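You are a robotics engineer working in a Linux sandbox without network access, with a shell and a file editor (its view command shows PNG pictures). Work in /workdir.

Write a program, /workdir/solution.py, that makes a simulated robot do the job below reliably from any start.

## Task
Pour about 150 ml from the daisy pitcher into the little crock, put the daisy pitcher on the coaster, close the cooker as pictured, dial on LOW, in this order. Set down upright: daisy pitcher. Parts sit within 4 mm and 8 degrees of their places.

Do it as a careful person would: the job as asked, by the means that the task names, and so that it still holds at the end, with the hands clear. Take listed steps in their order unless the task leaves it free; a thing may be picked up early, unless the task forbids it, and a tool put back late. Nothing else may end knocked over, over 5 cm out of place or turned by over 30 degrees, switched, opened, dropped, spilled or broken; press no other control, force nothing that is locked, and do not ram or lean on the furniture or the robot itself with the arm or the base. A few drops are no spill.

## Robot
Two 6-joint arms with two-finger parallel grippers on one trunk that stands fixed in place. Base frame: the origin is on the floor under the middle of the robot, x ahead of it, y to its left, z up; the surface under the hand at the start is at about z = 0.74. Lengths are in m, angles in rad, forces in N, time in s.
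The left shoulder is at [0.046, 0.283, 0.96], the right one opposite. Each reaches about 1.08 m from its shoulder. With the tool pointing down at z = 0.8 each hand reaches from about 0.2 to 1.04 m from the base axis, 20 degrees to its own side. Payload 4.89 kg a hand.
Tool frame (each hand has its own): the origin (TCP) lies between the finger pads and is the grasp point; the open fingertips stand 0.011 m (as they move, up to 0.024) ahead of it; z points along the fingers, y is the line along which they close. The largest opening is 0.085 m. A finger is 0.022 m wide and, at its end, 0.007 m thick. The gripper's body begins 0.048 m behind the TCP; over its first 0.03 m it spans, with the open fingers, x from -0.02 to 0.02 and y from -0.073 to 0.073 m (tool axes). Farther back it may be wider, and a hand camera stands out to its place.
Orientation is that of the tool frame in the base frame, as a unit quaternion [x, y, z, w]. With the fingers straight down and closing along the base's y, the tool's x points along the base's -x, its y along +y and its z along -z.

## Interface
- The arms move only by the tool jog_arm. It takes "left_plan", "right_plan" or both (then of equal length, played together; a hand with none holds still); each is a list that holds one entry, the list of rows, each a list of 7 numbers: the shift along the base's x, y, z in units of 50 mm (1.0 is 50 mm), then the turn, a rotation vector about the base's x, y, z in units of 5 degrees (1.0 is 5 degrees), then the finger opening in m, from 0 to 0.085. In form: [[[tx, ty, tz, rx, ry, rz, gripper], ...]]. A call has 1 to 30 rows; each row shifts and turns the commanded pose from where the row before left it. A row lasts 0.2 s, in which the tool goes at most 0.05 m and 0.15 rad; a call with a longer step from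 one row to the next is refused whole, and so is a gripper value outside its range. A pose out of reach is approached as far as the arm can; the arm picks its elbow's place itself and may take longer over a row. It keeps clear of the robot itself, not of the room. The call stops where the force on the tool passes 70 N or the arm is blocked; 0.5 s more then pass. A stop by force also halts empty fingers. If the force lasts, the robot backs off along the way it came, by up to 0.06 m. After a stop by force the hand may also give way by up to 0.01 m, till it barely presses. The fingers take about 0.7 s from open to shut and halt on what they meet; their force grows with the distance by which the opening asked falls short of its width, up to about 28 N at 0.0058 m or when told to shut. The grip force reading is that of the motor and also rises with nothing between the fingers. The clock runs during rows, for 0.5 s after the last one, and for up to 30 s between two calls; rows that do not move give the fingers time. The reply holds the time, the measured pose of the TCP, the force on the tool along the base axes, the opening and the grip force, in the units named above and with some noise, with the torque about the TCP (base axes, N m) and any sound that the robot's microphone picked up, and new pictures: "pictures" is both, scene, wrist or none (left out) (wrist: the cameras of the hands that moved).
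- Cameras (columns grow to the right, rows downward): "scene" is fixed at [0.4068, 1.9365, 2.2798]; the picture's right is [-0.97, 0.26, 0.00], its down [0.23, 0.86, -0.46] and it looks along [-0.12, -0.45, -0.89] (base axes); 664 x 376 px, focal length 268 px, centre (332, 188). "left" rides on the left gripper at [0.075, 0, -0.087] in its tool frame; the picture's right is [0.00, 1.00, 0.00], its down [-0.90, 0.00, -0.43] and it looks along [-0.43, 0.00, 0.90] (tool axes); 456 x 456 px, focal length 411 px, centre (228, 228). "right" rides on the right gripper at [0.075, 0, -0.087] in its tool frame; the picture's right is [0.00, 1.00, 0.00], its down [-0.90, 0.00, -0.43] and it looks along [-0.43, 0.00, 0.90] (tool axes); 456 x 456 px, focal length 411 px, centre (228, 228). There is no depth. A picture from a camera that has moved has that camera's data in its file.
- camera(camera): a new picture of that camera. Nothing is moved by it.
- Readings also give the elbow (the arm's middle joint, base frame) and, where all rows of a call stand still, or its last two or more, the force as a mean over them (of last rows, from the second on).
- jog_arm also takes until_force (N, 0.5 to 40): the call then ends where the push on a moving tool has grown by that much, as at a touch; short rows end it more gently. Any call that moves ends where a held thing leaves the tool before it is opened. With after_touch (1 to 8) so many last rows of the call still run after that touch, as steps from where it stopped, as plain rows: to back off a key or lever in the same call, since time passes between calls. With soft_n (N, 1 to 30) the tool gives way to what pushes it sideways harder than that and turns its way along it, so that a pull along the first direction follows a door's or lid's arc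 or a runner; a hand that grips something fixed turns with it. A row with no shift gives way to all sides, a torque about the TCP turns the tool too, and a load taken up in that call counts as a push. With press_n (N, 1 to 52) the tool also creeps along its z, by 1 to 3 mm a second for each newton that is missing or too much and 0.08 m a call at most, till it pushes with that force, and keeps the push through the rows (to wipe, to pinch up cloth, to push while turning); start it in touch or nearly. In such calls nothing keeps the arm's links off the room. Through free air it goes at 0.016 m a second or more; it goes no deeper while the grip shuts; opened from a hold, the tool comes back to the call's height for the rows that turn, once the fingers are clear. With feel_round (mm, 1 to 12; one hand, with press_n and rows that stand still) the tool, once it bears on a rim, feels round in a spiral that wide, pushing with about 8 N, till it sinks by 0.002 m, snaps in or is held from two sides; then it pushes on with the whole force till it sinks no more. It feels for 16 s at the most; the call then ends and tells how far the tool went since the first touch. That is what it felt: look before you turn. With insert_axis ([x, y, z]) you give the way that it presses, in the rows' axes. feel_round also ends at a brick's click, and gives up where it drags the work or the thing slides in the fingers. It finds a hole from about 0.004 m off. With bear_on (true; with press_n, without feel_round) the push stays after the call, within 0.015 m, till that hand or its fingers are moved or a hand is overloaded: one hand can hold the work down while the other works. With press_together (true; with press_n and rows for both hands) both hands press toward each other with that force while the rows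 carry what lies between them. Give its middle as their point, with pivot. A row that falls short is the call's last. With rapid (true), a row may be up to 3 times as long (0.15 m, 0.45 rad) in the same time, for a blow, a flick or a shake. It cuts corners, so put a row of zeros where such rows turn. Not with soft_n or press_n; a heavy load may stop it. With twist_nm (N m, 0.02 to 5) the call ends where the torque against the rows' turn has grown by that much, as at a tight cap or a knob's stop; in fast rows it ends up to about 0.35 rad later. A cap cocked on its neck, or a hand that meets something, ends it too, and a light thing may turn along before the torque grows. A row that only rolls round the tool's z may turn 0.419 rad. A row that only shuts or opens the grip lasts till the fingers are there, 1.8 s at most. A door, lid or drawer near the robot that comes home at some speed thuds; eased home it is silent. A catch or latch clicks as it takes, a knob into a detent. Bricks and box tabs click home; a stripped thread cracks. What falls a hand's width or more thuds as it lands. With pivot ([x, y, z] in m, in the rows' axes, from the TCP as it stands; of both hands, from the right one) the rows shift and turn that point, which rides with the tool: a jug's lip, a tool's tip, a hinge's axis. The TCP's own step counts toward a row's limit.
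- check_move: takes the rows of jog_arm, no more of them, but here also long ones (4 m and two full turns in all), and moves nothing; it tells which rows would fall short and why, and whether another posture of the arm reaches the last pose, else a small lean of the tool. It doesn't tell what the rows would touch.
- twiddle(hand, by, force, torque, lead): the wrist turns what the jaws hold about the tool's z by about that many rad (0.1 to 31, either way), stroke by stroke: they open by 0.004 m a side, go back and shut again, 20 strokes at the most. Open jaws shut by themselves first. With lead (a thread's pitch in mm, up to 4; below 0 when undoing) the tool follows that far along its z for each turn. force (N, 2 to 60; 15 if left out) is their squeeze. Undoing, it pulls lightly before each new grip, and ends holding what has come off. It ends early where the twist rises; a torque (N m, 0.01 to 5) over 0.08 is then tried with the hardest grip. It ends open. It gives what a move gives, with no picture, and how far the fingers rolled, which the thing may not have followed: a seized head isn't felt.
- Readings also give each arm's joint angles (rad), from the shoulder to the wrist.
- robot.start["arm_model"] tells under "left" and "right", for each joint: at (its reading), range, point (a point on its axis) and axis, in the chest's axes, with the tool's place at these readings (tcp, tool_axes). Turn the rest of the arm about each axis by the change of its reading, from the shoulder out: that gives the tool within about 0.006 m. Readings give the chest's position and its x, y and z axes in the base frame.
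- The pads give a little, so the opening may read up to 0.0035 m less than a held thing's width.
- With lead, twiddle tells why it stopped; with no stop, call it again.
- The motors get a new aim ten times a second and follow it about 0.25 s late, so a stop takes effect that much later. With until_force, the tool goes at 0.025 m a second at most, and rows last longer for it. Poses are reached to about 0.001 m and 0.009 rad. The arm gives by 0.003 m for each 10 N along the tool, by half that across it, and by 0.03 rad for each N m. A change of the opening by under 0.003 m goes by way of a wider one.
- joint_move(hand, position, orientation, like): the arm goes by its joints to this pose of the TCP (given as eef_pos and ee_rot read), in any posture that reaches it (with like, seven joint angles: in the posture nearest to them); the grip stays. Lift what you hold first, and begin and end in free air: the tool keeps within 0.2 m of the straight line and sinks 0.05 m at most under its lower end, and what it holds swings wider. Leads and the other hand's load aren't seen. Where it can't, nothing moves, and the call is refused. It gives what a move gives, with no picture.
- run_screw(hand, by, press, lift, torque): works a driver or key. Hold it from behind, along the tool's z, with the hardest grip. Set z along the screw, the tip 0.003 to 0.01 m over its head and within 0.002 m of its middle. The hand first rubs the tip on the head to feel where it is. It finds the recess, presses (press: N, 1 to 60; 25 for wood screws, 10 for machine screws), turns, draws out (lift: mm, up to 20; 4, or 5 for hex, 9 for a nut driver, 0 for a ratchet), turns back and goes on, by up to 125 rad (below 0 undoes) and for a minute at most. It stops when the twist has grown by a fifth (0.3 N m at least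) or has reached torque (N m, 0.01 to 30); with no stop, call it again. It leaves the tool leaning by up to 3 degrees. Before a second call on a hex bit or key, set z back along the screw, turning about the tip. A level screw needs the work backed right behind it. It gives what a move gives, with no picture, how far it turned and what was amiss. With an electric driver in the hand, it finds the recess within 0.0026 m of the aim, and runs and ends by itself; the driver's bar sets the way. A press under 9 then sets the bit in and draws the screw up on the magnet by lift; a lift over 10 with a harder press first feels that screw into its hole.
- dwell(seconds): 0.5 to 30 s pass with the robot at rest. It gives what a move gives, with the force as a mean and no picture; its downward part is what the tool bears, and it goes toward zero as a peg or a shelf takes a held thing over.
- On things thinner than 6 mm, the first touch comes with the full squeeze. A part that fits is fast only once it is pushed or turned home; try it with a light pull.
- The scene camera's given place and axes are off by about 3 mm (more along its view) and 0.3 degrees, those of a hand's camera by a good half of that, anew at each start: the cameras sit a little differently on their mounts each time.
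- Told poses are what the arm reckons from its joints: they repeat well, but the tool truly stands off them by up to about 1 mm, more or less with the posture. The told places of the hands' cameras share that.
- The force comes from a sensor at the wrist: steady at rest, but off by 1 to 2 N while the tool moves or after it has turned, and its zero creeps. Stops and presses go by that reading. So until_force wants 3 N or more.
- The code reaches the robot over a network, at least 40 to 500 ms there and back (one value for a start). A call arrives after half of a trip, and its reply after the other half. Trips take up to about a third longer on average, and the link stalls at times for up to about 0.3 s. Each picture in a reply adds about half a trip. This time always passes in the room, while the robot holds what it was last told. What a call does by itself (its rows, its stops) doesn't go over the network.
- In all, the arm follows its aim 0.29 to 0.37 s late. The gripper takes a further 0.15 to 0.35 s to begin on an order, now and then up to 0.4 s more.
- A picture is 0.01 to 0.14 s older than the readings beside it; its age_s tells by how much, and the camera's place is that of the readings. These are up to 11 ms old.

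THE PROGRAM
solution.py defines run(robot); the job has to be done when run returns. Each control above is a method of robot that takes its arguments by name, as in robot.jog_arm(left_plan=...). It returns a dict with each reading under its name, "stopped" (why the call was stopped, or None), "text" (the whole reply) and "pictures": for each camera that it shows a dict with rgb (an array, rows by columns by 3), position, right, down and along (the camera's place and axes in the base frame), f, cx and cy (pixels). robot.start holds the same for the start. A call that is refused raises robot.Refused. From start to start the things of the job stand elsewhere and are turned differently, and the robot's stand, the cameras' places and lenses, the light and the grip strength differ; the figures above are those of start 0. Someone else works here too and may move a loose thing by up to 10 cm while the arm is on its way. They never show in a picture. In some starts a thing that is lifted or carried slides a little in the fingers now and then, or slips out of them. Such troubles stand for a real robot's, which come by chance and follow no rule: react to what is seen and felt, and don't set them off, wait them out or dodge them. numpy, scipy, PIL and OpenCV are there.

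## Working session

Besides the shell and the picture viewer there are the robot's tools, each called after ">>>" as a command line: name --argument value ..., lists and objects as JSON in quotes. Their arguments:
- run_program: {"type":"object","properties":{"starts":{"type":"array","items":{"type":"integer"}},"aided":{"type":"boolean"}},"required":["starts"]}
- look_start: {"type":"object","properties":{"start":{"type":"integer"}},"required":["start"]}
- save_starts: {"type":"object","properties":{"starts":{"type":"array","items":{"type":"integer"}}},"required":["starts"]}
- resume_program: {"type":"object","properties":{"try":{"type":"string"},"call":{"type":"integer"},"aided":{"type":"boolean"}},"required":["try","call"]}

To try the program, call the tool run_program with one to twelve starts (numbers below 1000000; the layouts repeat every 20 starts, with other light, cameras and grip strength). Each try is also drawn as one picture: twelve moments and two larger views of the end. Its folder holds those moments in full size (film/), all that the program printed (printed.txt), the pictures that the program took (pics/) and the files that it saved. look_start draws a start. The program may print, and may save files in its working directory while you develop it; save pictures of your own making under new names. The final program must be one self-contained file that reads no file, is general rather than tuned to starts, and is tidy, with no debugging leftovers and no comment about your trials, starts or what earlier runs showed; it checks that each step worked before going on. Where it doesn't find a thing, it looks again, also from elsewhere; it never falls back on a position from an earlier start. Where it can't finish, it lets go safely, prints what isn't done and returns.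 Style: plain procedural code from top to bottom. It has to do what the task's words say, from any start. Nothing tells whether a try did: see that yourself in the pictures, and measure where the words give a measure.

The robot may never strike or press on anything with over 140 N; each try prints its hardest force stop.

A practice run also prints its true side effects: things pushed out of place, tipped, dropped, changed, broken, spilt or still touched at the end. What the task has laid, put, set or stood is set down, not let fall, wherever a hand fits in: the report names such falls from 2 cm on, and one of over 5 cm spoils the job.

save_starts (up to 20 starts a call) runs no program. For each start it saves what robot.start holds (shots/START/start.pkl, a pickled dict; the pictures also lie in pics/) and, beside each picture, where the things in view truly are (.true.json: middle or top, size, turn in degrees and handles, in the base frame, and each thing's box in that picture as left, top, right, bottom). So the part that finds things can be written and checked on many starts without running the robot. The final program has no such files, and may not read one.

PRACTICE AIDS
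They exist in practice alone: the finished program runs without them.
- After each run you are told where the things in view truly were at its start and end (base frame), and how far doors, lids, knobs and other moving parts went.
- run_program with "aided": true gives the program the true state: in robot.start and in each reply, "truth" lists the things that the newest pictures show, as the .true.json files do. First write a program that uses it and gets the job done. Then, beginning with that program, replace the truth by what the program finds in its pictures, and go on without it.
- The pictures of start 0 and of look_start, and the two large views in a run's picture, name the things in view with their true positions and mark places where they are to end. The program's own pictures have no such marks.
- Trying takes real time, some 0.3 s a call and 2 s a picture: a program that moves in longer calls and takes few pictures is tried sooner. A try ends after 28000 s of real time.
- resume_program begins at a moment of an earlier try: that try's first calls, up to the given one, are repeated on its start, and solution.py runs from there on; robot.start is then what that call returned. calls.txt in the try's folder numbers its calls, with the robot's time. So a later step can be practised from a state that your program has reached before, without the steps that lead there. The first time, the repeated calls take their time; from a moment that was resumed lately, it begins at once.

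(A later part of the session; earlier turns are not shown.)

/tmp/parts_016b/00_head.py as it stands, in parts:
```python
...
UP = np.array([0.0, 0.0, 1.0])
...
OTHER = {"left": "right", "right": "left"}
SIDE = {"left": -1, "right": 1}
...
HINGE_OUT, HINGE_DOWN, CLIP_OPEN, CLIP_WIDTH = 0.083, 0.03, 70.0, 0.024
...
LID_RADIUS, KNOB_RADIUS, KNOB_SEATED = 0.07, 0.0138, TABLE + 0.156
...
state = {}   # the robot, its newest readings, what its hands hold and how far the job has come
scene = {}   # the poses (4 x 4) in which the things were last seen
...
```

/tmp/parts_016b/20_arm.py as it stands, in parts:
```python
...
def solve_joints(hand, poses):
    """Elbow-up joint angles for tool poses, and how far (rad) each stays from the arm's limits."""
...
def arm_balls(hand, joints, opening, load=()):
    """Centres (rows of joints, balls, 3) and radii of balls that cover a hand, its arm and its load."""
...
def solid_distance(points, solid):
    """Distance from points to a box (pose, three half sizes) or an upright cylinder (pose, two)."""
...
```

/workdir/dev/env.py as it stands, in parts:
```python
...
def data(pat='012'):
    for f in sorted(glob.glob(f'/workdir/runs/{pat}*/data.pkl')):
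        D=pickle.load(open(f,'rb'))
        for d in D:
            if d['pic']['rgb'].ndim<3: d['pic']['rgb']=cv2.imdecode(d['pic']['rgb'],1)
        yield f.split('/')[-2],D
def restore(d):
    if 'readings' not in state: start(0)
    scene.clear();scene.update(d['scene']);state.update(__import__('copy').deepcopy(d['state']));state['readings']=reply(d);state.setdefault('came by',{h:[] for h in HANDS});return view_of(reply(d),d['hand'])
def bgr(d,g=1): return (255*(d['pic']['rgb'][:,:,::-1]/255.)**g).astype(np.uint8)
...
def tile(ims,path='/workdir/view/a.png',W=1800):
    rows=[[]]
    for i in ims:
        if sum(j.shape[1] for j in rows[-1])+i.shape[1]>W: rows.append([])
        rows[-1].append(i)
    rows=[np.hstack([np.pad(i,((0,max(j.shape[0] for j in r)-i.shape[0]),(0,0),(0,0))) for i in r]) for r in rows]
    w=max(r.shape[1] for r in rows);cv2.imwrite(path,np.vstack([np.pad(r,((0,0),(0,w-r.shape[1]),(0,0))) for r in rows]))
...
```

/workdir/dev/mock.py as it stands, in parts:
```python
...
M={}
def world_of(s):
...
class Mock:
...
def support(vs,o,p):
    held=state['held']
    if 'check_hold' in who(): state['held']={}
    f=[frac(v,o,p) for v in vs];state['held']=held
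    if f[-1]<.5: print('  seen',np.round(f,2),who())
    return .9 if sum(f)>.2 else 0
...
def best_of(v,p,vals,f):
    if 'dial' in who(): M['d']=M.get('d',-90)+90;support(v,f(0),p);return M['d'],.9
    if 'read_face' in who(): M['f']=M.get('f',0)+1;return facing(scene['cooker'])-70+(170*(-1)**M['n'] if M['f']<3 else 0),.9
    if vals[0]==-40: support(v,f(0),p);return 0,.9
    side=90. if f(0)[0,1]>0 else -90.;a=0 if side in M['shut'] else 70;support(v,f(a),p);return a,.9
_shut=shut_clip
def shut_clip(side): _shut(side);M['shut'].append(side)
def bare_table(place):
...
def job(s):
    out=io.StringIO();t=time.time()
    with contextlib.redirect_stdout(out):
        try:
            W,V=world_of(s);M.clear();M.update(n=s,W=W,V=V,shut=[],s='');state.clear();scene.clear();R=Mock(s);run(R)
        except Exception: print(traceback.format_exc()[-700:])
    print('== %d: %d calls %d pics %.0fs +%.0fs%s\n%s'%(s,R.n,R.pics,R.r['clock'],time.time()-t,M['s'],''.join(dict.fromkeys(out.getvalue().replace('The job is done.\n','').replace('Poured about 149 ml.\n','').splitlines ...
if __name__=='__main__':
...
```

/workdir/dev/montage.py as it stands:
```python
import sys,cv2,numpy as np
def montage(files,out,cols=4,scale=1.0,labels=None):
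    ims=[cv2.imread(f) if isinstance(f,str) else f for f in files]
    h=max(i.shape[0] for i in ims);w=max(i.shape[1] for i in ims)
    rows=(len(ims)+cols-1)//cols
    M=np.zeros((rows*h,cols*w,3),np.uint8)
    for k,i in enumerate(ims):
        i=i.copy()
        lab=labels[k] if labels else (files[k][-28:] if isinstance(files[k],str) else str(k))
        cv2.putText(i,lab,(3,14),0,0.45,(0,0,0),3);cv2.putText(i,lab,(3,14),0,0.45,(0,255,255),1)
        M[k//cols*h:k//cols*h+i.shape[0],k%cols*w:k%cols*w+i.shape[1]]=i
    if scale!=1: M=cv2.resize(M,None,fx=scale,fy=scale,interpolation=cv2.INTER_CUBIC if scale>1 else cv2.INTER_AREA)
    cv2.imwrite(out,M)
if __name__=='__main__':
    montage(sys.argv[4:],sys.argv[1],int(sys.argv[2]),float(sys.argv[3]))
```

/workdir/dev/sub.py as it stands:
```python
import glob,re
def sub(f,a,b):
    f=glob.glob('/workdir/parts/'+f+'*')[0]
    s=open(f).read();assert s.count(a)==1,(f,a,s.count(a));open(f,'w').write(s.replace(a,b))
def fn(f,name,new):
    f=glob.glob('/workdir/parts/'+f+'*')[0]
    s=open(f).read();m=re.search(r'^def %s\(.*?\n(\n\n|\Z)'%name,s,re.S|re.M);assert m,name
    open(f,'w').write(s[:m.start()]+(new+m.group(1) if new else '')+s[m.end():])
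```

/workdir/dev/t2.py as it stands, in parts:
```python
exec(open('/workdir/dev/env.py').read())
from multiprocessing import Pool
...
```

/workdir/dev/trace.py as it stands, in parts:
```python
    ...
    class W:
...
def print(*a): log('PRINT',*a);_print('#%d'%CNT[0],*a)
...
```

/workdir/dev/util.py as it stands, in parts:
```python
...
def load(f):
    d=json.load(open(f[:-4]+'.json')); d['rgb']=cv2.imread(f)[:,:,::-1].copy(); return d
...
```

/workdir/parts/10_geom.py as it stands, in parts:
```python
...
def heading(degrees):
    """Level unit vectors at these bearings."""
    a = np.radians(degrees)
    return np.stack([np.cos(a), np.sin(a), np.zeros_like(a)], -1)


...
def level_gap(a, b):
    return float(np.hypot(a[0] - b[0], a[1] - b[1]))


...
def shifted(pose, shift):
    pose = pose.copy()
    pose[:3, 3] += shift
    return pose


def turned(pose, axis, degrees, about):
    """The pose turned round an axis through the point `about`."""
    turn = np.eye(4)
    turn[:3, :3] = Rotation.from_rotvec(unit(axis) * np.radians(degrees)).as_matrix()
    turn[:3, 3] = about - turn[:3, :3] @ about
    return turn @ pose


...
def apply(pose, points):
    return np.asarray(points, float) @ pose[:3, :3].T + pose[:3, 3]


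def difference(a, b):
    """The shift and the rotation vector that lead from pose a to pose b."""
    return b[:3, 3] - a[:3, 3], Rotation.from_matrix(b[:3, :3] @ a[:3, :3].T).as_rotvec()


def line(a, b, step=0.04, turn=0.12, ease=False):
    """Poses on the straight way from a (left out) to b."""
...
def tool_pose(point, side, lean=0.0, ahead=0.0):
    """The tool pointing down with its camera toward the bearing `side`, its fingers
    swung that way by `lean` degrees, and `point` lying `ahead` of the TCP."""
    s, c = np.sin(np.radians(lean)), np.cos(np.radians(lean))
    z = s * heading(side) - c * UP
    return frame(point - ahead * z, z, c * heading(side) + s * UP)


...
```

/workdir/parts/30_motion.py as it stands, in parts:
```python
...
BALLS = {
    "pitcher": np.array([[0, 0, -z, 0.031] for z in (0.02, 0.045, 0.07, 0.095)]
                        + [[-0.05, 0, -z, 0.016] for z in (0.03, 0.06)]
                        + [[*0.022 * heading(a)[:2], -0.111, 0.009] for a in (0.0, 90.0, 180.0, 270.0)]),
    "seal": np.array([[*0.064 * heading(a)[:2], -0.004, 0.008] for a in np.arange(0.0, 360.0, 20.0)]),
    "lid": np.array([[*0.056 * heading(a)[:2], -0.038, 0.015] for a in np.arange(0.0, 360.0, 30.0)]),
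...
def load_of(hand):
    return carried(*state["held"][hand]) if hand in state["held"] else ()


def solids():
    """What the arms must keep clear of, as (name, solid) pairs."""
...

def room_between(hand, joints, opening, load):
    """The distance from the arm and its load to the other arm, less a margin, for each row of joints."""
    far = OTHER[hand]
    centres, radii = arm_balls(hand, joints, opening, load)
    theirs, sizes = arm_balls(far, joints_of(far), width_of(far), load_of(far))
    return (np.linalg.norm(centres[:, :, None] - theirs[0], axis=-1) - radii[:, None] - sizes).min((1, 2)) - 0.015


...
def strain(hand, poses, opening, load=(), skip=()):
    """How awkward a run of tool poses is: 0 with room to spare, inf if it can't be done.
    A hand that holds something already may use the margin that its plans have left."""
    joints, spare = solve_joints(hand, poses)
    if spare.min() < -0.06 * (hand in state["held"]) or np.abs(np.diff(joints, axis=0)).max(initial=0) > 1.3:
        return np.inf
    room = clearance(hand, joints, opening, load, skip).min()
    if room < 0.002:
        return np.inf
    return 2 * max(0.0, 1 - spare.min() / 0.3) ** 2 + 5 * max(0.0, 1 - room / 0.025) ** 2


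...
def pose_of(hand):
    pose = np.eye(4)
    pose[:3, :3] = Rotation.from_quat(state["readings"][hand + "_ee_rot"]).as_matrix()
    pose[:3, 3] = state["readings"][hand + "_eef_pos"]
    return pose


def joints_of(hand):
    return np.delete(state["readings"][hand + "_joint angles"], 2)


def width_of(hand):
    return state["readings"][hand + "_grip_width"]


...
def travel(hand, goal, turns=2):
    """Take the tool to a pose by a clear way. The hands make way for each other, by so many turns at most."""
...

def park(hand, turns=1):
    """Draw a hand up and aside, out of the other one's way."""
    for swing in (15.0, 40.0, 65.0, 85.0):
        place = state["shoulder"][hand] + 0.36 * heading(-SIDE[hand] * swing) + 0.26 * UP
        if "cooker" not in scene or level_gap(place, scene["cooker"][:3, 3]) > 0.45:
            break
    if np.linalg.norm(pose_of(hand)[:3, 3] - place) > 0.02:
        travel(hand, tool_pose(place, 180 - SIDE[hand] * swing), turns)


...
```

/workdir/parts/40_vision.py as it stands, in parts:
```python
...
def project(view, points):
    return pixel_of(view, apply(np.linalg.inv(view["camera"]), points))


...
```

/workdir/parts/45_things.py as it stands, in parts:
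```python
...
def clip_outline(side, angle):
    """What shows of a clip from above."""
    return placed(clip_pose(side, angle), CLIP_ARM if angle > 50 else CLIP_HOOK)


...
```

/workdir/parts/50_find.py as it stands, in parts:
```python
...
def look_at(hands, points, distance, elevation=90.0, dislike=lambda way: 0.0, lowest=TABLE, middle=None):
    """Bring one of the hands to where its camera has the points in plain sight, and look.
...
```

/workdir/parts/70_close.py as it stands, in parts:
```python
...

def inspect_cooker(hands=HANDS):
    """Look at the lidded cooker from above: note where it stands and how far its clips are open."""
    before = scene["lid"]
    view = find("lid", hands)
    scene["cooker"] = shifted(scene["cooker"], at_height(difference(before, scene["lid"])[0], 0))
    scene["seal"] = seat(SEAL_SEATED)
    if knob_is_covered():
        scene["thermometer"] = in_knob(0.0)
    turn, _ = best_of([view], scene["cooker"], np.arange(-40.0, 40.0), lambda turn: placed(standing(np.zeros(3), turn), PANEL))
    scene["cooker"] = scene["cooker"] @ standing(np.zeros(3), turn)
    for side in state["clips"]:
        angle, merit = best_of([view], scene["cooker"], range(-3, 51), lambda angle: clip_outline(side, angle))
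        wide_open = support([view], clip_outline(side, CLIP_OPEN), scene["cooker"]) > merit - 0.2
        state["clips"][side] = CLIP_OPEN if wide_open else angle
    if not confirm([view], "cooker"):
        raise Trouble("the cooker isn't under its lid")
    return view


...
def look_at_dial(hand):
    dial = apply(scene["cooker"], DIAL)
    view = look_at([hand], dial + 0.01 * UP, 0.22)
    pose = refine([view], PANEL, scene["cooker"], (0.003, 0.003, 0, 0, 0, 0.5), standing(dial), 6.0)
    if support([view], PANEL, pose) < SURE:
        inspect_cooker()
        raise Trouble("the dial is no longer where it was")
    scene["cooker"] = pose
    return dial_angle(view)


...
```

>>> run_program --starts '[143,142,149,153]' --aided true

```text
start 143: the program ran to its end; ended at 790 s after 298 calls; force stops 0; side effects: none; picture: runs/021_start143/film.png
truly, at the start (base frame, m): daisy pitcher middle [0.835, 0.177, 0.8], turned -137.0 degrees; little crock middle [0.682, 0.067, 0.811], turned -135.0 degrees; coaster top [0.764, 0.304, 0.746], turned 45.0 degrees; little slow cooker middle [0.662, 0.087, 0.788], turned -135.0 degrees; lid seal middle [0.518, -0.126, 0.764], turned -135.0 degrees; little cooker lid middle [0.38, -0.036, 0.775], turned -53.0 degrees; dial thermometer middle [0.679, -0.149, 0.75], turned 19.0 degrees; right lid clip middle [0.604, -0.011, 0.833], turned to 70.0 degrees (shut 0.0, open 70.0); left lid clip middle [0.76, 0.145, 0.833], turned to 70.0 degrees (shut 0.0, open 70.0); little cooker dial middle [0.61, 0.139, 0.777], turned to 0.0 degrees (shut 0.0, open 180.0); drying board middle [0.493, -0.101, 0.767], turned -135.0 degrees; coaster middle [0.764, 0.304, 0.743], turned -135.0 degrees
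truly, at the end (base frame, m): daisy pitcher middle [0.765, 0.321, 0.806], turned -97.0 degrees; little crock middle [0.682, 0.067, 0.811], turned -135.0 degrees; coaster top [0.764, 0.304, 0.746], turned 45.0 degrees; little slow cooker middle [0.662, 0.087, 0.788], turned -135.0 degrees; lid seal middle [0.683, 0.067, 0.852], turned -134.0 degrees; little cooker lid middle [0.682, 0.067, 0.871], turned -53.0 degrees; dial thermometer middle [0.682, 0.066, 0.85], turned -110.0 degrees
truly, parts that move: right lid clip turns from 0 (shut) to 70 (open) degrees: 70 at the start, -0 to 70 on the way, -0 at the end; left lid clip turns from 0 (shut) to 70 (open) degrees: 70 at the start, -0 to 70 on the way, -0 at the end; little cooker dial turns from 0 (shut) to 180 (open) degrees: 0 at the start, 0 to 90.5 on the way, 90.5 at the end
#24 Trouble: the pitcher is no longer where it was.
#53 Poured about 152 ml.
#80 Trouble: the seal is no longer where it was.
#116 Trouble: the lid is no longer where it was.
#157 Trouble: a clip is no longer where it was.
#191 Trouble: the thermometer is no longer where it was.
#223 Trouble: the lid is no longer where it was.
#264 Trouble: the thermometer is no longer where it was.
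#285 Trouble: the dial is no longer where it was.
#298 The job is done.

start 142: the program ran to its end; ended at 909 s after 305 calls; force stops 0; side effects: none; picture: runs/021_start142/film.png
truly, at the start (base frame, m): daisy pitcher middle [0.609, 0.324, 0.8], turned 95.0 degrees; little crock middle [0.485, 0.38, 0.811], turned -90.0 degrees; coaster top [0.439, 0.637, 0.746], turned 44.0 degrees; little slow cooker middle [0.457, 0.38, 0.788], turned -90.0 degrees; lid seal middle [0.5, 0.129, 0.764], turned -100.0 degrees; little cooker lid middle [0.323, 0.129, 0.775], turned -95.0 degrees; dial thermometer middle [0.66, 0.183, 0.751], turned -147.0 degrees; left lid clip middle [0.485, 0.49, 0.833], turned to 70.0 degrees (shut 0.0, open 70.0); right lid clip middle [0.485, 0.27, 0.833], turned to 70.0 degrees (shut 0.0, open 70.0); little cooker dial middle [0.383, 0.38, 0.777], turned to 0.0 degrees (shut 0.0, open 180.0)
truly, at the end (base frame, m): daisy pitcher middle [0.443, 0.617, 0.806], turned 100.0 degrees; little crock middle [0.485, 0.38, 0.811], turned -90.0 degrees; coaster top [0.439, 0.637, 0.746], turned 44.0 degrees; little slow cooker middle [0.457, 0.38, 0.788], turned -90.0 degrees; lid seal middle [0.485, 0.38, 0.852], turned -99.0 degrees; little cooker lid middle [0.485, 0.379, 0.871], turned -97.0 degrees; dial thermometer middle [0.485, 0.38, 0.85], turned -88.0 degrees
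truly, parts that move: left lid clip turns from 0 (shut) to 70 (open) degrees: 70 at the start, -0 to 70 on the way, -0 at the end; right lid clip turns from 0 (shut) to 70 (open) degrees: 70 at the start, -0 to 70 on the way, -0 at the end; little cooker dial turns from 0 (shut) to 180 (open) degrees: 0 at the start, 0 to 90 on the way, 90 at the end
#25 Trouble: the pitcher is no longer where it was.
#57 Poured about 144 ml.
#82 Trouble: the seal is no longer where it was.
#117 Trouble: the lid is no longer where it was.
#161 Trouble: a clip is no longer where it was.
#200 Trouble: the thermometer is no longer where it was.
#222 Trouble: the lid is no longer where it was.
#271 Trouble: the thermometer is no longer where it was.
#287 Trouble: there is no clear way for the right hand.
#287 Trouble: there is no clear way for the right hand.
#293 Trouble: the dial is no longer where it was.
#305 The job is done.

start 149: the program ran to its end; ended at 815 s after 289 calls; force stops 0; side effects: none; picture: runs/021_start149/film.png
truly, at the start (base frame, m): daisy pitcher middle [0.867, 0.181, 0.8], turned -121.0 degrees; little crock middle [0.718, 0.032, 0.811], turned -135.0 degrees; coaster top [0.799, 0.269, 0.746], turned 45.0 degrees; little slow cooker middle [0.698, 0.052, 0.788], turned -135.0 degrees; lid seal middle [0.552, -0.125, 0.764], turned -133.0 degrees; little cooker lid middle [0.447, 0.019, 0.775], turned -67.0 degrees; dial thermometer middle [0.803, -0.161, 0.75], turned -32.0 degrees; right lid clip middle [0.64, -0.046, 0.833], turned to 70.0 degrees (shut 0.0, open 70.0); drying board middle [0.527, -0.101, 0.767], turned -133.0 degrees; little cooker dial middle [0.646, 0.104, 0.777], turned to 0.0 degrees (shut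 0.0, open 180.0); left lid clip middle [0.796, 0.11, 0.833], turned to 70.0 degrees (shut 0.0, open 70.0); slow cooker leaflet middle [0.939, -0.288, 0.873], turned -133.0 degrees
truly, at the end (base frame, m): daisy pitcher middle [0.797, 0.285, 0.806], turned -87.0 degrees; little crock middle [0.717, 0.031, 0.811], turned -136.0 degrees; coaster top [0.799, 0.269, 0.746], turned 45.0 degrees; little slow cooker middle [0.697, 0.051, 0.788], turned -136.0 degrees; lid seal middle [0.717, 0.031, 0.852], turned -134.0 degrees; little cooker lid middle [0.718, 0.03, 0.871], turned -68.0 degrees; dial thermometer middle [0.718, 0.031, 0.85], turned -136.0 degrees
truly, parts that move: right lid clip turns from 0 (shut) to 70 (open) degrees: 70 at the start, -0 to 70 on the way, -0 at the end; little cooker dial turns from 0 (shut) to 180 (open) degrees: 0 at the start, 0 to 90.5 on the way, 90.4 at the end; left lid clip turns from 0 (shut) to 70 (open) degrees: 70 at the start, -0 to 70 on the way, -0 at the end
#27 Trouble: the pitcher is no longer where it was.
#56 Poured about 151 ml.
#82 Trouble: the seal is no longer where it was.
#118 Trouble: the lid is no longer where it was.
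#154 Trouble: a clip is no longer where it was.
#193 Trouble: the thermometer is no longer where it was.
#215 Trouble: the lid is no longer where it was.
#256 Trouble: the thermometer is no longer where it was.
#277 Trouble: the dial is no longer where it was.
#289 The job is done.

start 153: the program ran to its end; ended at 920 s after 287 calls; force stops 0; side effects: none; picture: runs/021_start153/film.png
truly, at the start (base frame, m): daisy pitcher middle [0.813, 0.038, 0.8], turned -159.0 degrees; little crock middle [0.647, -0.11, 0.811], turned -135.0 degrees; coaster top [0.728, 0.127, 0.746], turned 45.0 degrees; little slow cooker middle [0.627, -0.09, 0.788], turned -135.0 degrees; lid seal middle [0.501, -0.32, 0.764], turned -129.0 degrees; little cooker lid middle [0.377, -0.193, 0.775], turned -148.0 degrees; dial thermometer middle [0.676, -0.25, 0.75], turned 104.0 degrees; right lid clip middle [0.569, -0.188, 0.833], turned to 70.0 degrees (shut 0.0, open 70.0); little cooker dial middle [0.575, -0.038, 0.777], turned to 0.0 degrees (shut 0.0, open 180.0)
truly, at the end (base frame, m): daisy pitcher middle [0.745, 0.134, 0.806], turned -160.0 degrees; little crock middle [0.646, -0.11, 0.811], turned -136.0 degrees; coaster top [0.728, 0.127, 0.746], turned 45.0 degrees; little slow cooker middle [0.626, -0.09, 0.788], turned -136.0 degrees; lid seal middle [0.645, -0.112, 0.852], turned -129.0 degrees; little cooker lid middle [0.644, -0.111, 0.871], turned -149.0 degrees; dial thermometer middle [0.644, -0.11, 0.85], turned -138.0 degrees
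truly, parts that move: right lid clip turns from 0 (shut) to 70 (open) degrees: 70 at the start, -0 to 70 on the way, -0 at the end; little cooker dial turns from 0 (shut) to 180 (open) degrees: 0 at the start, 0 to 90.5 on the way, 90.5 at the end; left lid clip turns from 0 (shut) to 70 (open) degrees: 70 at the start, -0 to 70 on the way, -0 at the end
#26 Trouble: the pitcher is no longer where it was.
#59 Poured about 149 ml.
#83 Trouble: the seal is no longer where it was.
#117 Trouble: the lid is no longer where it was.
#152 Trouble: a clip is no longer where it was.
#187 Trouble: the thermometer is no longer where it was.
#208 Trouble: the lid is no longer where it was.
#250 Trouble: the thermometer is no longer where it was.
#272 Trouble: the dial is no longer where it was.
#287 The job is done.
```

```bash
cd /workdir && grep -E '^#2[5-9]' runs/021_start143/log.txt | cut -c1-150 | grep -v 'support seen'; echo; grep -E '^(#|  \.)2(8[2-9]|9[0-3]) ' runs/021_start142/log.txt | cut -c1-150; grep -hE 'MOVED' runs/021*/log.txt | grep -vE 'clip|thermometer|pitcher' | cut -c1-120
```

```text
#26 85 sight pitcher 0.85 [0.8221 0.1647 0.8605] err [-0.  -0.4  0.5] tilt 0.0/0 (0.6s)
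#28 88 sight pitcher 0.95 [0.8222 0.1647 0.8605] err [-0.1 -0.2  0.5] tilt 0.0/0 (0.7s)
#28 88 plan_pouring_grip left z[ 0.4067  0.     -0.9135] (0.3s)
#252 677 confirm lid True sup 0.59 d[ 0.6 -0.7  0. ] err [ 0.3 -0.4  0.2] tilt 0.0/0 (0.1s)
#253 678 check_hold thermometer sup [0.91, 0.92] d[ 0.6  0.2 -1.7] r[-0.1 -0.3  0.2] err [0.2 0.6 0.3] tilt 90.3/1 (0.3s)
#255 686 lower short 0.8 (0.0s)
#259 692 best_of 302.0 0.89 (0.1s)
#259 692 read_face True turn 122 off [ 0.  -0.1] (0.1s)
#259 692 PHANTOM fit_thermometer cooker [-20.9 -48.4   0. ] -13
#264 710 read_face False turn 122 off [-0.  -0.1] (0.0s)
#264 710 PRINT Trouble: the thermometer is no longer where it was.
#266 713 sight lid 0.81 [0.6818 0.0663 0.898 ] err [-0.2 -0.7  2. ] tilt 0.0/0 (1.4s)
#268 717 sight lid 0.89 [0.6821 0.0673 0.8959] err [ 0.1  0.3 -0.1] tilt 0.0/0 (1.3s)
#268 717 best_of 13.0 0.89 (0.0s)
#268 717 best_of 0 0.89 (0.0s)
#268 717 best_of -1 0.90 (0.0s)
#268 717 confirm cooker True sup 0.90 d[ 0.4 -0.1  0. ] err [-0.3  0.4] tilt 0.0/0 (0.0s)
#270 722 best_of 303.0 0.94 (0.1s)
#270 722 read_face True turn 122 off [-0.6 -0. ] (0.1s)
#273 728 best_of 305.0 0.93 (0.1s)
#273 728 read_face True turn 119 off [-0.6 -0.1] (0.1s)
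#279 739 best_of 65.0 0.83 (0.1s)
#279 739 read_face True turn 1 off [0.1 0.5] (0.1s)
#279 739 PHANTOM twist_thermometer cooker [ 23.3 -74.7   0. ] 1
#280 739 MOVED dial thermometer [ 1. -3.  0.] since #279 [0.683 0.065 0.85 ] -109.0 5
#281 743 support look_at_dial 0.16 (0.0s)
#283 747 sight lid 0.63 [0.6816 0.0678 0.8949] err [-0.4  0.8 -1.1] tilt 0.0/0 (1.5s)
#285 751 sight lid 0.90 [0.6819 0.0665 0.8963] err [-0.1 -0.5  0.3] tilt 0.0/0 (1.4s)
#285 751 best_of -1.0 0.84 (0.0s)
#285 751 best_of 0 0.91 (0.0s)
#285 751 best_of 0 0.82 (0.0s)
#285 751 confirm cooker True sup 0.89 d[-0.1  0.2  0. ] err [-0.5 -0.2] tilt 0.0/0 (0.0s)
#285 751 PRINT Trouble: the dial is no longer where it was.
#287 756 support look_at_dial 0.88 (0.0s)
#287 756 best_of 2.0 0.76 (0.1s)
#297 784 support look_at_dial 0.87 (0.0s)
#297 784 best_of 91.0 0.90 (0.1s)
#298 790 PRINT The job is done.

  .282 828.0 l4 [0.4857, 0.3798, 0.922] F[3.0, 8.7, -7.6] w0.0340 5 twist_thermometer>set_grip 
  .283 833.3 l22 [0.4854, 0.3796, 0.922] F[2.2, -1.8, 0.4] w0.0340 5 twist_thermometer 
#283 828 MOVED dial thermometer [-2.  2.  0.] since #282 [0.484 0.38  0.85 ] -88.0 1
  .284 835.4 l4 [0.4854, 0.3796, 0.9221] F[2.4, -1.4, 0.8] w0.0504 0 twist_thermometer>set_grip 
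  .285 836.9 l3 [0.4854, 0.3794, 0.9718] F[2.7, -0.9, 0.5] w0.0504 0 twist_thermometer 
  .286 837.9 l1 [0.4856, 0.3795, 0.9718] F[2.8, -1.4, 0.2] w0.0504 0 twist_thermometer 
#286 838 support seen_near 0.96 (0.0s)
#286 838 best_of 112.0 0.98 (0.1s)
#286 838 read_face True turn -2 off [ 0.8 -2.3] (0.1s)
#286 838 PHANTOM twist_thermometer cooker [-47.6 -49.    0. ] 6
  .287 845.0 l29 [0.2118, 0.7468, 1.2203] F[4.1, 6.6, -7.9] w0.0504 0 turn_dial>look_at_dial>look_at>travel>park>travel 
#287 845 PRINT Trouble: there is no clear way for the right hand.
#287 845 PRINT Trouble: there is no clear way for the right hand.
  .288 852.1 l30 [0.3388, 0.3375, 0.9087] F[3.7, 4.5, -4.7] w0.0852 0 turn_dial>look_at_dial>look_at>travel 
  .289 853.1 l1 [0.3388, 0.3372, 0.9081] F[3.7, 4.6, -4.7] w0.0852 0 turn_dial>look_at_dial>look_at 
#289 853 support look_at_dial 0.04 (0.0s)
  .290 856.6 l11 [0.4674, 0.3298, 1.0058] F[4.0, 2.9, -2.4] w0.0852 0 turn_dial>look_at_dial>inspect_cooker>find>look_at>travel 
  .291 857.6 l1 [0.4674, 0.3299, 1.0058] F[3.7, 2.7, -2.7] w0.0852 0 turn_dial>look_at_dial>inspect_cooker>find>look_at 
#291 858 sight lid 0.65 [0.4847 0.3794 0.8993] err [-0.3  0.4  3.3] tilt 0.0/0 (1.5s)
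  .292 860.9 l3 [0.5148, 0.3797, 1.0089] F[4.1, 2.6, -3.4] w0.0852 0 turn_dial>look_at_dial>inspect_cooker>find>look_at>travel 
  .293 862.0 l1 [0.5147, 0.3796, 1.009] F[4.1, 3.0, -3.0] w0.0852 0 turn_dial>look_at_dial>inspect_cooker>find>look_at 
#293 862 sight lid 0.81 [0.4851 0.3797 0.8974] err [0.1 0.7 1.4] tilt 0.0/0 (1.5s)
#293 862 best_of -5.0 0.88 (0.0s)
#293 862 best_of 3 0.90 (0.0s)
#293 862 best_of -3 0.80 (0.0s)
#293 862 confirm cooker True sup 0.87 d[0.3 0.2 0. ] err [0.1 3. ] tilt 0.0/0 (0.0s)
#293 862 PRINT Trouble: the dial is no longer where it was.
```

```bash
cd /workdir && export OMP_NUM_THREADS=1 OPENBLAS_NUM_THREADS=1 && cat > dev/t1.py <<'EOF'
exec(open('/workdir/dev/env.py').read())
ims=[]
D=next(data('021_start143'))[1]
for d in D:
    if d['n']<259: continue
    v=restore(d);t=d['truth']['dial thermometer'];print(d['n'],{k:t[k] for k in ('n','centre','yaw','tilt') if k in t})
    c=np.int32(project(v,np.array([.682,.067,.908])))
    if c.min()<40 or c.max()>416: continue
    im=cv2.resize(np.pad(bgr(d),((70,70),(70,70),(0,0)))[c[1]:c[1]+140,c[0]:c[0]+140],None,fx=2.5,fy=2.5,interpolation=cv2.INTER_CUBIC)
    e=project(v,np.array([.682,.067,.908])+.03*heading(65.))-c
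    cv2.line(im,(175,175),tuple(np.int32(175+2.5*e).tolist()),(0,255,0),1);cv2.putText(im,str(d['n']),(3,14),0,.5,(255,255,255),1);ims.append(im)
tile(ims)
for f in sorted(glob.glob('runs/0[12]*/end.pkl')):
    t=pickle.load(open(f,'rb'))['truth'].get('dial thermometer')
    if t and t['centre'][2]>.84: print(f[5:17],t['centre'],t['yaw'],t.get('tilt'),end='; ')
EOF
python3 dev/t1.py; grep -E '^  \.27[3-9] ' runs/021_start143/log.txt | cut -c1-150
```

```text
259 {'n': 259, 'centre': [0.682, 0.067, 0.85], 'yaw': 104.0, 'tilt': 0}
264 {'n': 264, 'centre': [0.682, 0.067, 0.85], 'yaw': 104.0, 'tilt': 0}
266 {'n': 266, 'centre': [0.682, 0.067, 0.85], 'yaw': 104.0, 'tilt': 0}
268 {'n': 268, 'centre': [0.682, 0.067, 0.85], 'yaw': 104.0, 'tilt': 0}
270 {'n': 270, 'centre': [0.682, 0.067, 0.85], 'yaw': 104.0, 'tilt': 0}
273 {'n': 273, 'centre': [0.682, 0.067, 0.85], 'yaw': 104.0, 'tilt': 0}
279 {'n': 279, 'centre': [0.682, 0.068, 0.85], 'yaw': -137.0, 'tilt': 0}
281 {'n': 281, 'centre': [0.683, 0.065, 0.85], 'yaw': -109.0, 'tilt': 5}
283 {'n': 283, 'centre': [0.682, 0.066, 0.85], 'yaw': -110.0, 'tilt': 0}
285 {'n': 285, 'centre': [0.682, 0.066, 0.85], 'yaw': -110.0, 'tilt': 0}
287 {'n': 287, 'centre': [0.682, 0.066, 0.85], 'yaw': -110.0, 'tilt': 0}
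297 {'n': 297, 'centre': [0.682, 0.066, 0.85], 'yaw': -110.0, 'tilt': 0}
015_start60/ [0.716, 0.1, 0.85] 96.0 0; 015_start61/ [0.645, -0.113, 0.85] 126.0 0; 015_start65/ [0.679, -0.004, 0.85] 84.0 0; 016_start63/ [0.682, 0.066, 0.85] -151.0 0; 016_start64/ [0.646, -0.041, 0.85] -128.0 0; 016_start66/ [0.751, 0.065, 0.85] 73.0 0; 016_start67/ [0.681, 0.138, 0.85] 132.0 0; 016_start68/ [0.647, 0.029, 0.85] -151.0 0; 016_start70/ [0.787, -0.036, 0.85] -131.0 0; 016_start77/ [0.537, 0.032, 0.85] -93.0 0; 020_start128 [0.644, 0.031, 0.85] -133.0 0; 021_start142 [0.485, 0.38, 0.85] -88.0 0; 021_start143 [0.682, 0.066, 0.85] -110.0 0; 021_start149 [0.718, 0.031, 0.85] -136.0 0; 021_start153 [0.644, -0.11, 0.85] -138.0 0;   .273 727.7 l1 [0.6816, 0.0675, 0.9723] F[-1.0, -2.3, 4.3] w0.0503 0 twist_thermometer 
  .274 729.2 l3 [0.6811, 0.0674, 0.9223] F[-2.1, -2.5, 5.4] w0.0503 0 twist_thermometer 
  .275 731.1 l4 [0.6812, 0.0674, 0.9223] F[-1.8, -2.6, 4.7] w0.0340 6 twist_thermometer>set_grip 
  .276 734.8 l15 [0.6812, 0.0673, 0.9223] F[-0.7, -0.9, -0.8] w0.0340 7 twist_thermometer 
  .277 736.7 l4 [0.6812, 0.0673, 0.9223] F[-0.8, -1.1, -0.1] w0.0500 0 twist_thermometer>set_grip 
  .278 738.0 l3 [0.6811, 0.0671, 0.972] F[-1.2, -0.9, -1.1] w0.0500 0 twist_thermometer 
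  .279 738.9 l1 [0.6811, 0.0671, 0.9718] F[-1.4, -1.1, -0.8] w0.0500 0 twist_thermometer 
```

View /workdir/view/a.png

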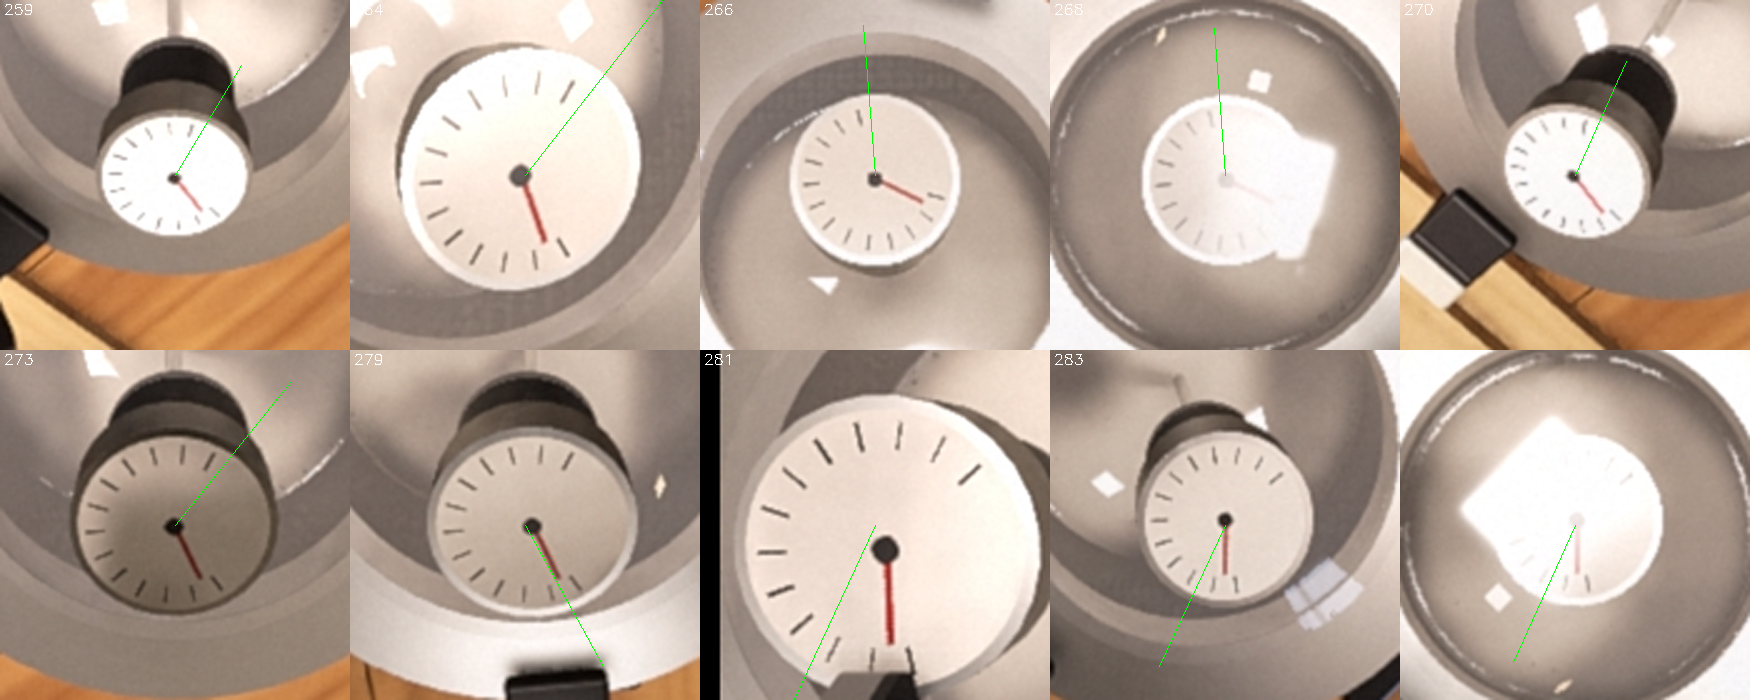

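```bash
cd /workdir && export OMP_NUM_THREADS=1 OPENBLAS_NUM_THREADS=1 && python3 - <<'EOF'
import sys;sys.path.insert(0,'dev')
from sub import *
sub('70','look_at([hand], dial + 0.01 * UP, 0.22)','look_at([hand], dial + 0.01 * UP, 0.27, lowest=KNOB_SEATED + 0.045)')
sub('70','''    for side in state["clips"]:
        angle, merit = best_of([view], scene["cooker"], range(-3, 51), lambda angle: clip_outline(side, angle))
        wide_open = support([view], clip_outline(side, CLIP_OPEN), scene["cooker"]) > merit - 0.2
        state["clips"][side] = CLIP_OPEN if wide_open else angle
''','''    angles = {side: clip_angle(view, side) for side in state["clips"]}
    slack = min(0, *angles.values())   # no clip goes past shut: the lid has shifted toward that side
    state["clips"] = {side: angle if angle == CLIP_OPEN else max(0, angle + slack) for side, angle in angles.items()}
''')
sub('70','''def inspect_cooker(''','''def clip_angle(view, side):
    """How far a clip is open. It takes a clearly better match to believe that it isn't wide open."""
    angle, merit = best_of([view], scene["cooker"], range(-6, 51), lambda angle: clip_outline(side, angle))
    return angle if merit > support([view], clip_outline(side, CLIP_OPEN), scene["cooker"]) + 0.2 else CLIP_OPEN


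def inspect_cooker(''')
fn('30','room_between','''def parking_pose(hand):
    """Up and aside, out of the other hand's way."""
    for swing in (15.0, 40.0, 65.0, 85.0):
        place = state["shoulder"][hand] + 0.36 * heading(-SIDE[hand] * swing) + 0.26 * UP
        if "cooker" not in scene or level_gap(place, scene["cooker"][:3, 3]) > 0.45:
            break
    return tool_pose(place, 180 - SIDE[hand] * swing)


def room_between(hand, joints, opening, load, parked=False):
    """The distance from the arm and its load to the other arm, less a margin, for each row of joints."""
    far = OTHER[hand]
    centres, radii = arm_balls(hand, joints, opening, load)
    posture = solve_joints(far, parking_pose(far))[0] if parked else joints_of(far)
    theirs, sizes = arm_balls(far, posture, width_of(far), load_of(far))
    return (np.linalg.norm(centres[:, :, None] - theirs[0], axis=-1) - radii[:, None] - sizes).min((1, 2)) - 0.015
''')
fn('30','park','''def park(hand, turns=1):
    if np.linalg.norm(difference(pose_of(hand), parking_pose(hand))[0]) > 0.02:
        travel(hand, parking_pose(hand), turns)
''')
sub('30','''    if room < 0.002:
        return np.inf''','''    if room < 0.002 or room_between(hand, joints[[0, -1]], opening, load, parked=True).min() < 0.025:
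        return np.inf''')
EOF
python3 dev/mock.py "range(20)" | grep -v seen
```

```text
== 1: 407 calls 78 pics 948s +23s pitc:l36 seal:r1 lid:r0
Trouble: a clip won't shut.
Not done: shut the clips; stand the thermometer in the lid; turn the thermometer as pictured; turn the dial to LOW.
== 0: 388 calls 81 pics 873s +31s pitc:r10 pitc:l30 seal:r0 lid:l0
Trouble: a clip won't shut.
Not done: shut the clips; stand the thermometer in the lid; turn the thermometer as pictured; turn the dial to LOW.
== 2: 377 calls 78 pics 884s +22s pitc:l30 seal:l0 lid:l0
Trouble: a clip won't shut.
Not done: shut the clips; stand the thermometer in the lid; turn the thermometer as pictured; turn the dial to LOW.
== 3: 398 calls 78 pics 926s +24s pitc:l24 seal:r0 lid:r0
Trouble: a clip won't shut.
Not done: shut the clips; stand the thermometer in the lid; turn the thermometer as pictured; turn the dial to LOW.
== 4: 409 calls 78 pics 958s +26s pitc:l30 seal:r0 lid:r0
Trouble: a clip won't shut.
Not done: shut the clips; stand the thermometer in the lid; turn the thermometer as pictured; turn the dial to LOW.
== 5: 405 calls 78 pics 965s +30s pitc:l30 seal:r1 lid:r9
Trouble: a clip won't shut.
Not done: shut the clips; stand the thermometer in the lid; turn the thermometer as pictured; turn the dial to LOW.
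== 6: 414 calls 81 pics 930s +28s pitc:l0 pitc:l30 seal:r1 lid:l0
Trouble: a clip won't shut.
Not done: shut the clips; stand the thermometer in the lid; turn the thermometer as pictured; turn the dial to LOW.
== 7: 371 calls 78 pics 867s +25s pitc:l24 seal:r0 lid:l0
Trouble: a clip won't shut.
Not done: shut the clips; stand the thermometer in the lid; turn the thermometer as pictured; turn the dial to LOW.
== 8: 410 calls 78 pics 981s +26s pitc:l24 seal:r0 lid:r10
Trouble: a clip won't shut.
Not done: shut the clips; stand the thermometer in the lid; turn the thermometer as pictured; turn the dial to LOW.
== 9: 421 calls 78 pics 971s +26s pitc:l30 seal:r0 lid:l0
Trouble: a clip won't shut.
Not done: shut the clips; stand the thermometer in the lid; turn the thermometer as pictured; turn the dial to LOW.
== 10: 511 calls 81 pics 1239s +29s pitc:l20 pitc:r36 seal:r1 lid:r0
Trouble: a clip won't shut.
Not done: shut the clips; stand the thermometer in the lid; turn the thermometer as pictured; turn the dial to LOW.
== 11: 398 calls 78 pics 918s +25s pitc:l30 seal:r0 lid:r0
Trouble: a clip won't shut.
Not done: shut the clips; stand the thermometer in the lid; turn the thermometer as pictured; turn the dial to LOW.
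== 12: 412 calls 78 pics 980s +24s pitc:l30 seal:r0 lid:r0
Trouble: a clip won't shut.
Not done: shut the clips; stand the thermometer in the lid; turn the thermometer as pictured; turn the dial to LOW.
== 13: 405 calls 78 pics 931s +23s pitc:l24 seal:r0 lid:r0
Trouble: a clip won't shut.
Not done: shut the clips; stand the thermometer in the lid; turn the thermometer as pictured; turn the dial to LOW.
== 14: 409 calls 78 pics 981s +29s pitc:l30 seal:r0 lid:l9
Trouble: a clip won't shut.
Not done: shut the clips; stand the thermometer in the lid; turn the thermometer as pictured; turn the dial to LOW.
== 15: 527 calls 81 pics 1266s +26s pitc:r50 pitc:l30 seal:r1 lid:r0
Trouble: a clip won't shut.
Not done: shut the clips; stand the thermometer in the lid; turn the thermometer as pictured; turn the dial to LOW.
== 16: 399 calls 78 pics 925s +27s pitc:l30 seal:r0 lid:r0
Trouble: a clip won't shut.
Not done: shut the clips; stand the thermometer in the lid; turn the thermometer as pictured; turn the dial to LOW.
== 17: 391 calls 78 pics 862s +27s pitc:l30 seal:r0 lid:r0
Trouble: a clip won't shut.
Not done: shut the clips; stand the thermometer in the lid; turn the thermometer as pictured; turn the dial to LOW.
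== 18: 421 calls 81 pics 989s +28s pitc:l0 pitc:r30 seal:r0 lid:r0
Trouble: a clip won't shut.
Not done: shut the clips; stand the thermometer in the lid; turn the thermometer as pictured; turn the dial to LOW.
== 19: 409 calls 78 pics 978s +27s pitc:l30 seal:r0 lid:r0
Trouble: a clip won't shut.
Not done: shut the clips; stand the thermometer in the lid; turn the thermometer as pictured; turn the dial to LOW.
```

```bash
cd /workdir && export OMP_NUM_THREADS=1 OPENBLAS_NUM_THREADS=1 && python3 - <<'EOF'
s=open('dev/mock.py').read()
s=s.replace("_shut=shut_clip\n","""def clip_angle(v,side): a=0 if side in M['shut'] else 70.;support([v],clip_outline(side,a),scene['cooker']);return a
def stir(W,s):
    r=np.random.default_rng(s);state['clips']={90.:70.,-90.:70.}
    B=dict(BALLS,coaster=np.array([[*0.045*heading(a)[:2],0,.012] for a in range(0,360,30)]+[[0,0,.06,.05]]),thermometer=np.vstack([BALLS['thermometer'],[0,0,0,.017]]))
    for name in ('pitcher','coaster','thermometer','seal','lid'):
        scene.clear();scene.update({k:v for k,v in W.items() if k!=name})
        for _ in range(30):
            p=shifted(turned(W[name],UP,r.uniform(-25,25),W[name][:3,3]),r.uniform(.04,.1)*heading(r.uniform(0,360)))
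            X=apply(p,B[name][:,:3])
            if min((solid_distance(X,so)-B[name][:,3]).min() for n,so in solids() if n!='table' and (n!='board' or name in('pitcher','coaster')))>.01: W[name]=p;break
_shut=shut_clip
""")
s=s.replace("W,V=world_of(s);","W,V=world_of(s%20);s>19 and stir(W,s);").replace("R=Mock(s)","R=Mock(s%20)")
s=s.replace("""    if f[-1]<.5: print""","""    if f[-1]<.4: print""")
s=s.replace("""    print('== %d""","""    if out.getvalue().count('\\n')>2 or len(sys.argv)>2: print('== %d""")
open('dev/mock.py','w').write(s)
EOF
time python3 dev/mock.py "range(60)"
```

```text
== 35: 32 calls 14 pics 78s +4s
Trouble: the pitcher can't be reached.
Not done: pour 150 ml into the crock; put the pitcher on the coaster; lay the seal on the crock; put the lid on; shut the clips; stand the thermometer in the lid; turn the thermometer as pictured; turn the dial to LOW.
== 50: 198 calls 46 pics 533s +11s pitc:l40 pitc:l36 seal:r1 lid:r0 ther:r10
  seen [0.32] pour>stand_pitcher>inspect_pitcher>check_hold
real	5m31.218s
user	10m54.568s
sys	0m2.208s
```

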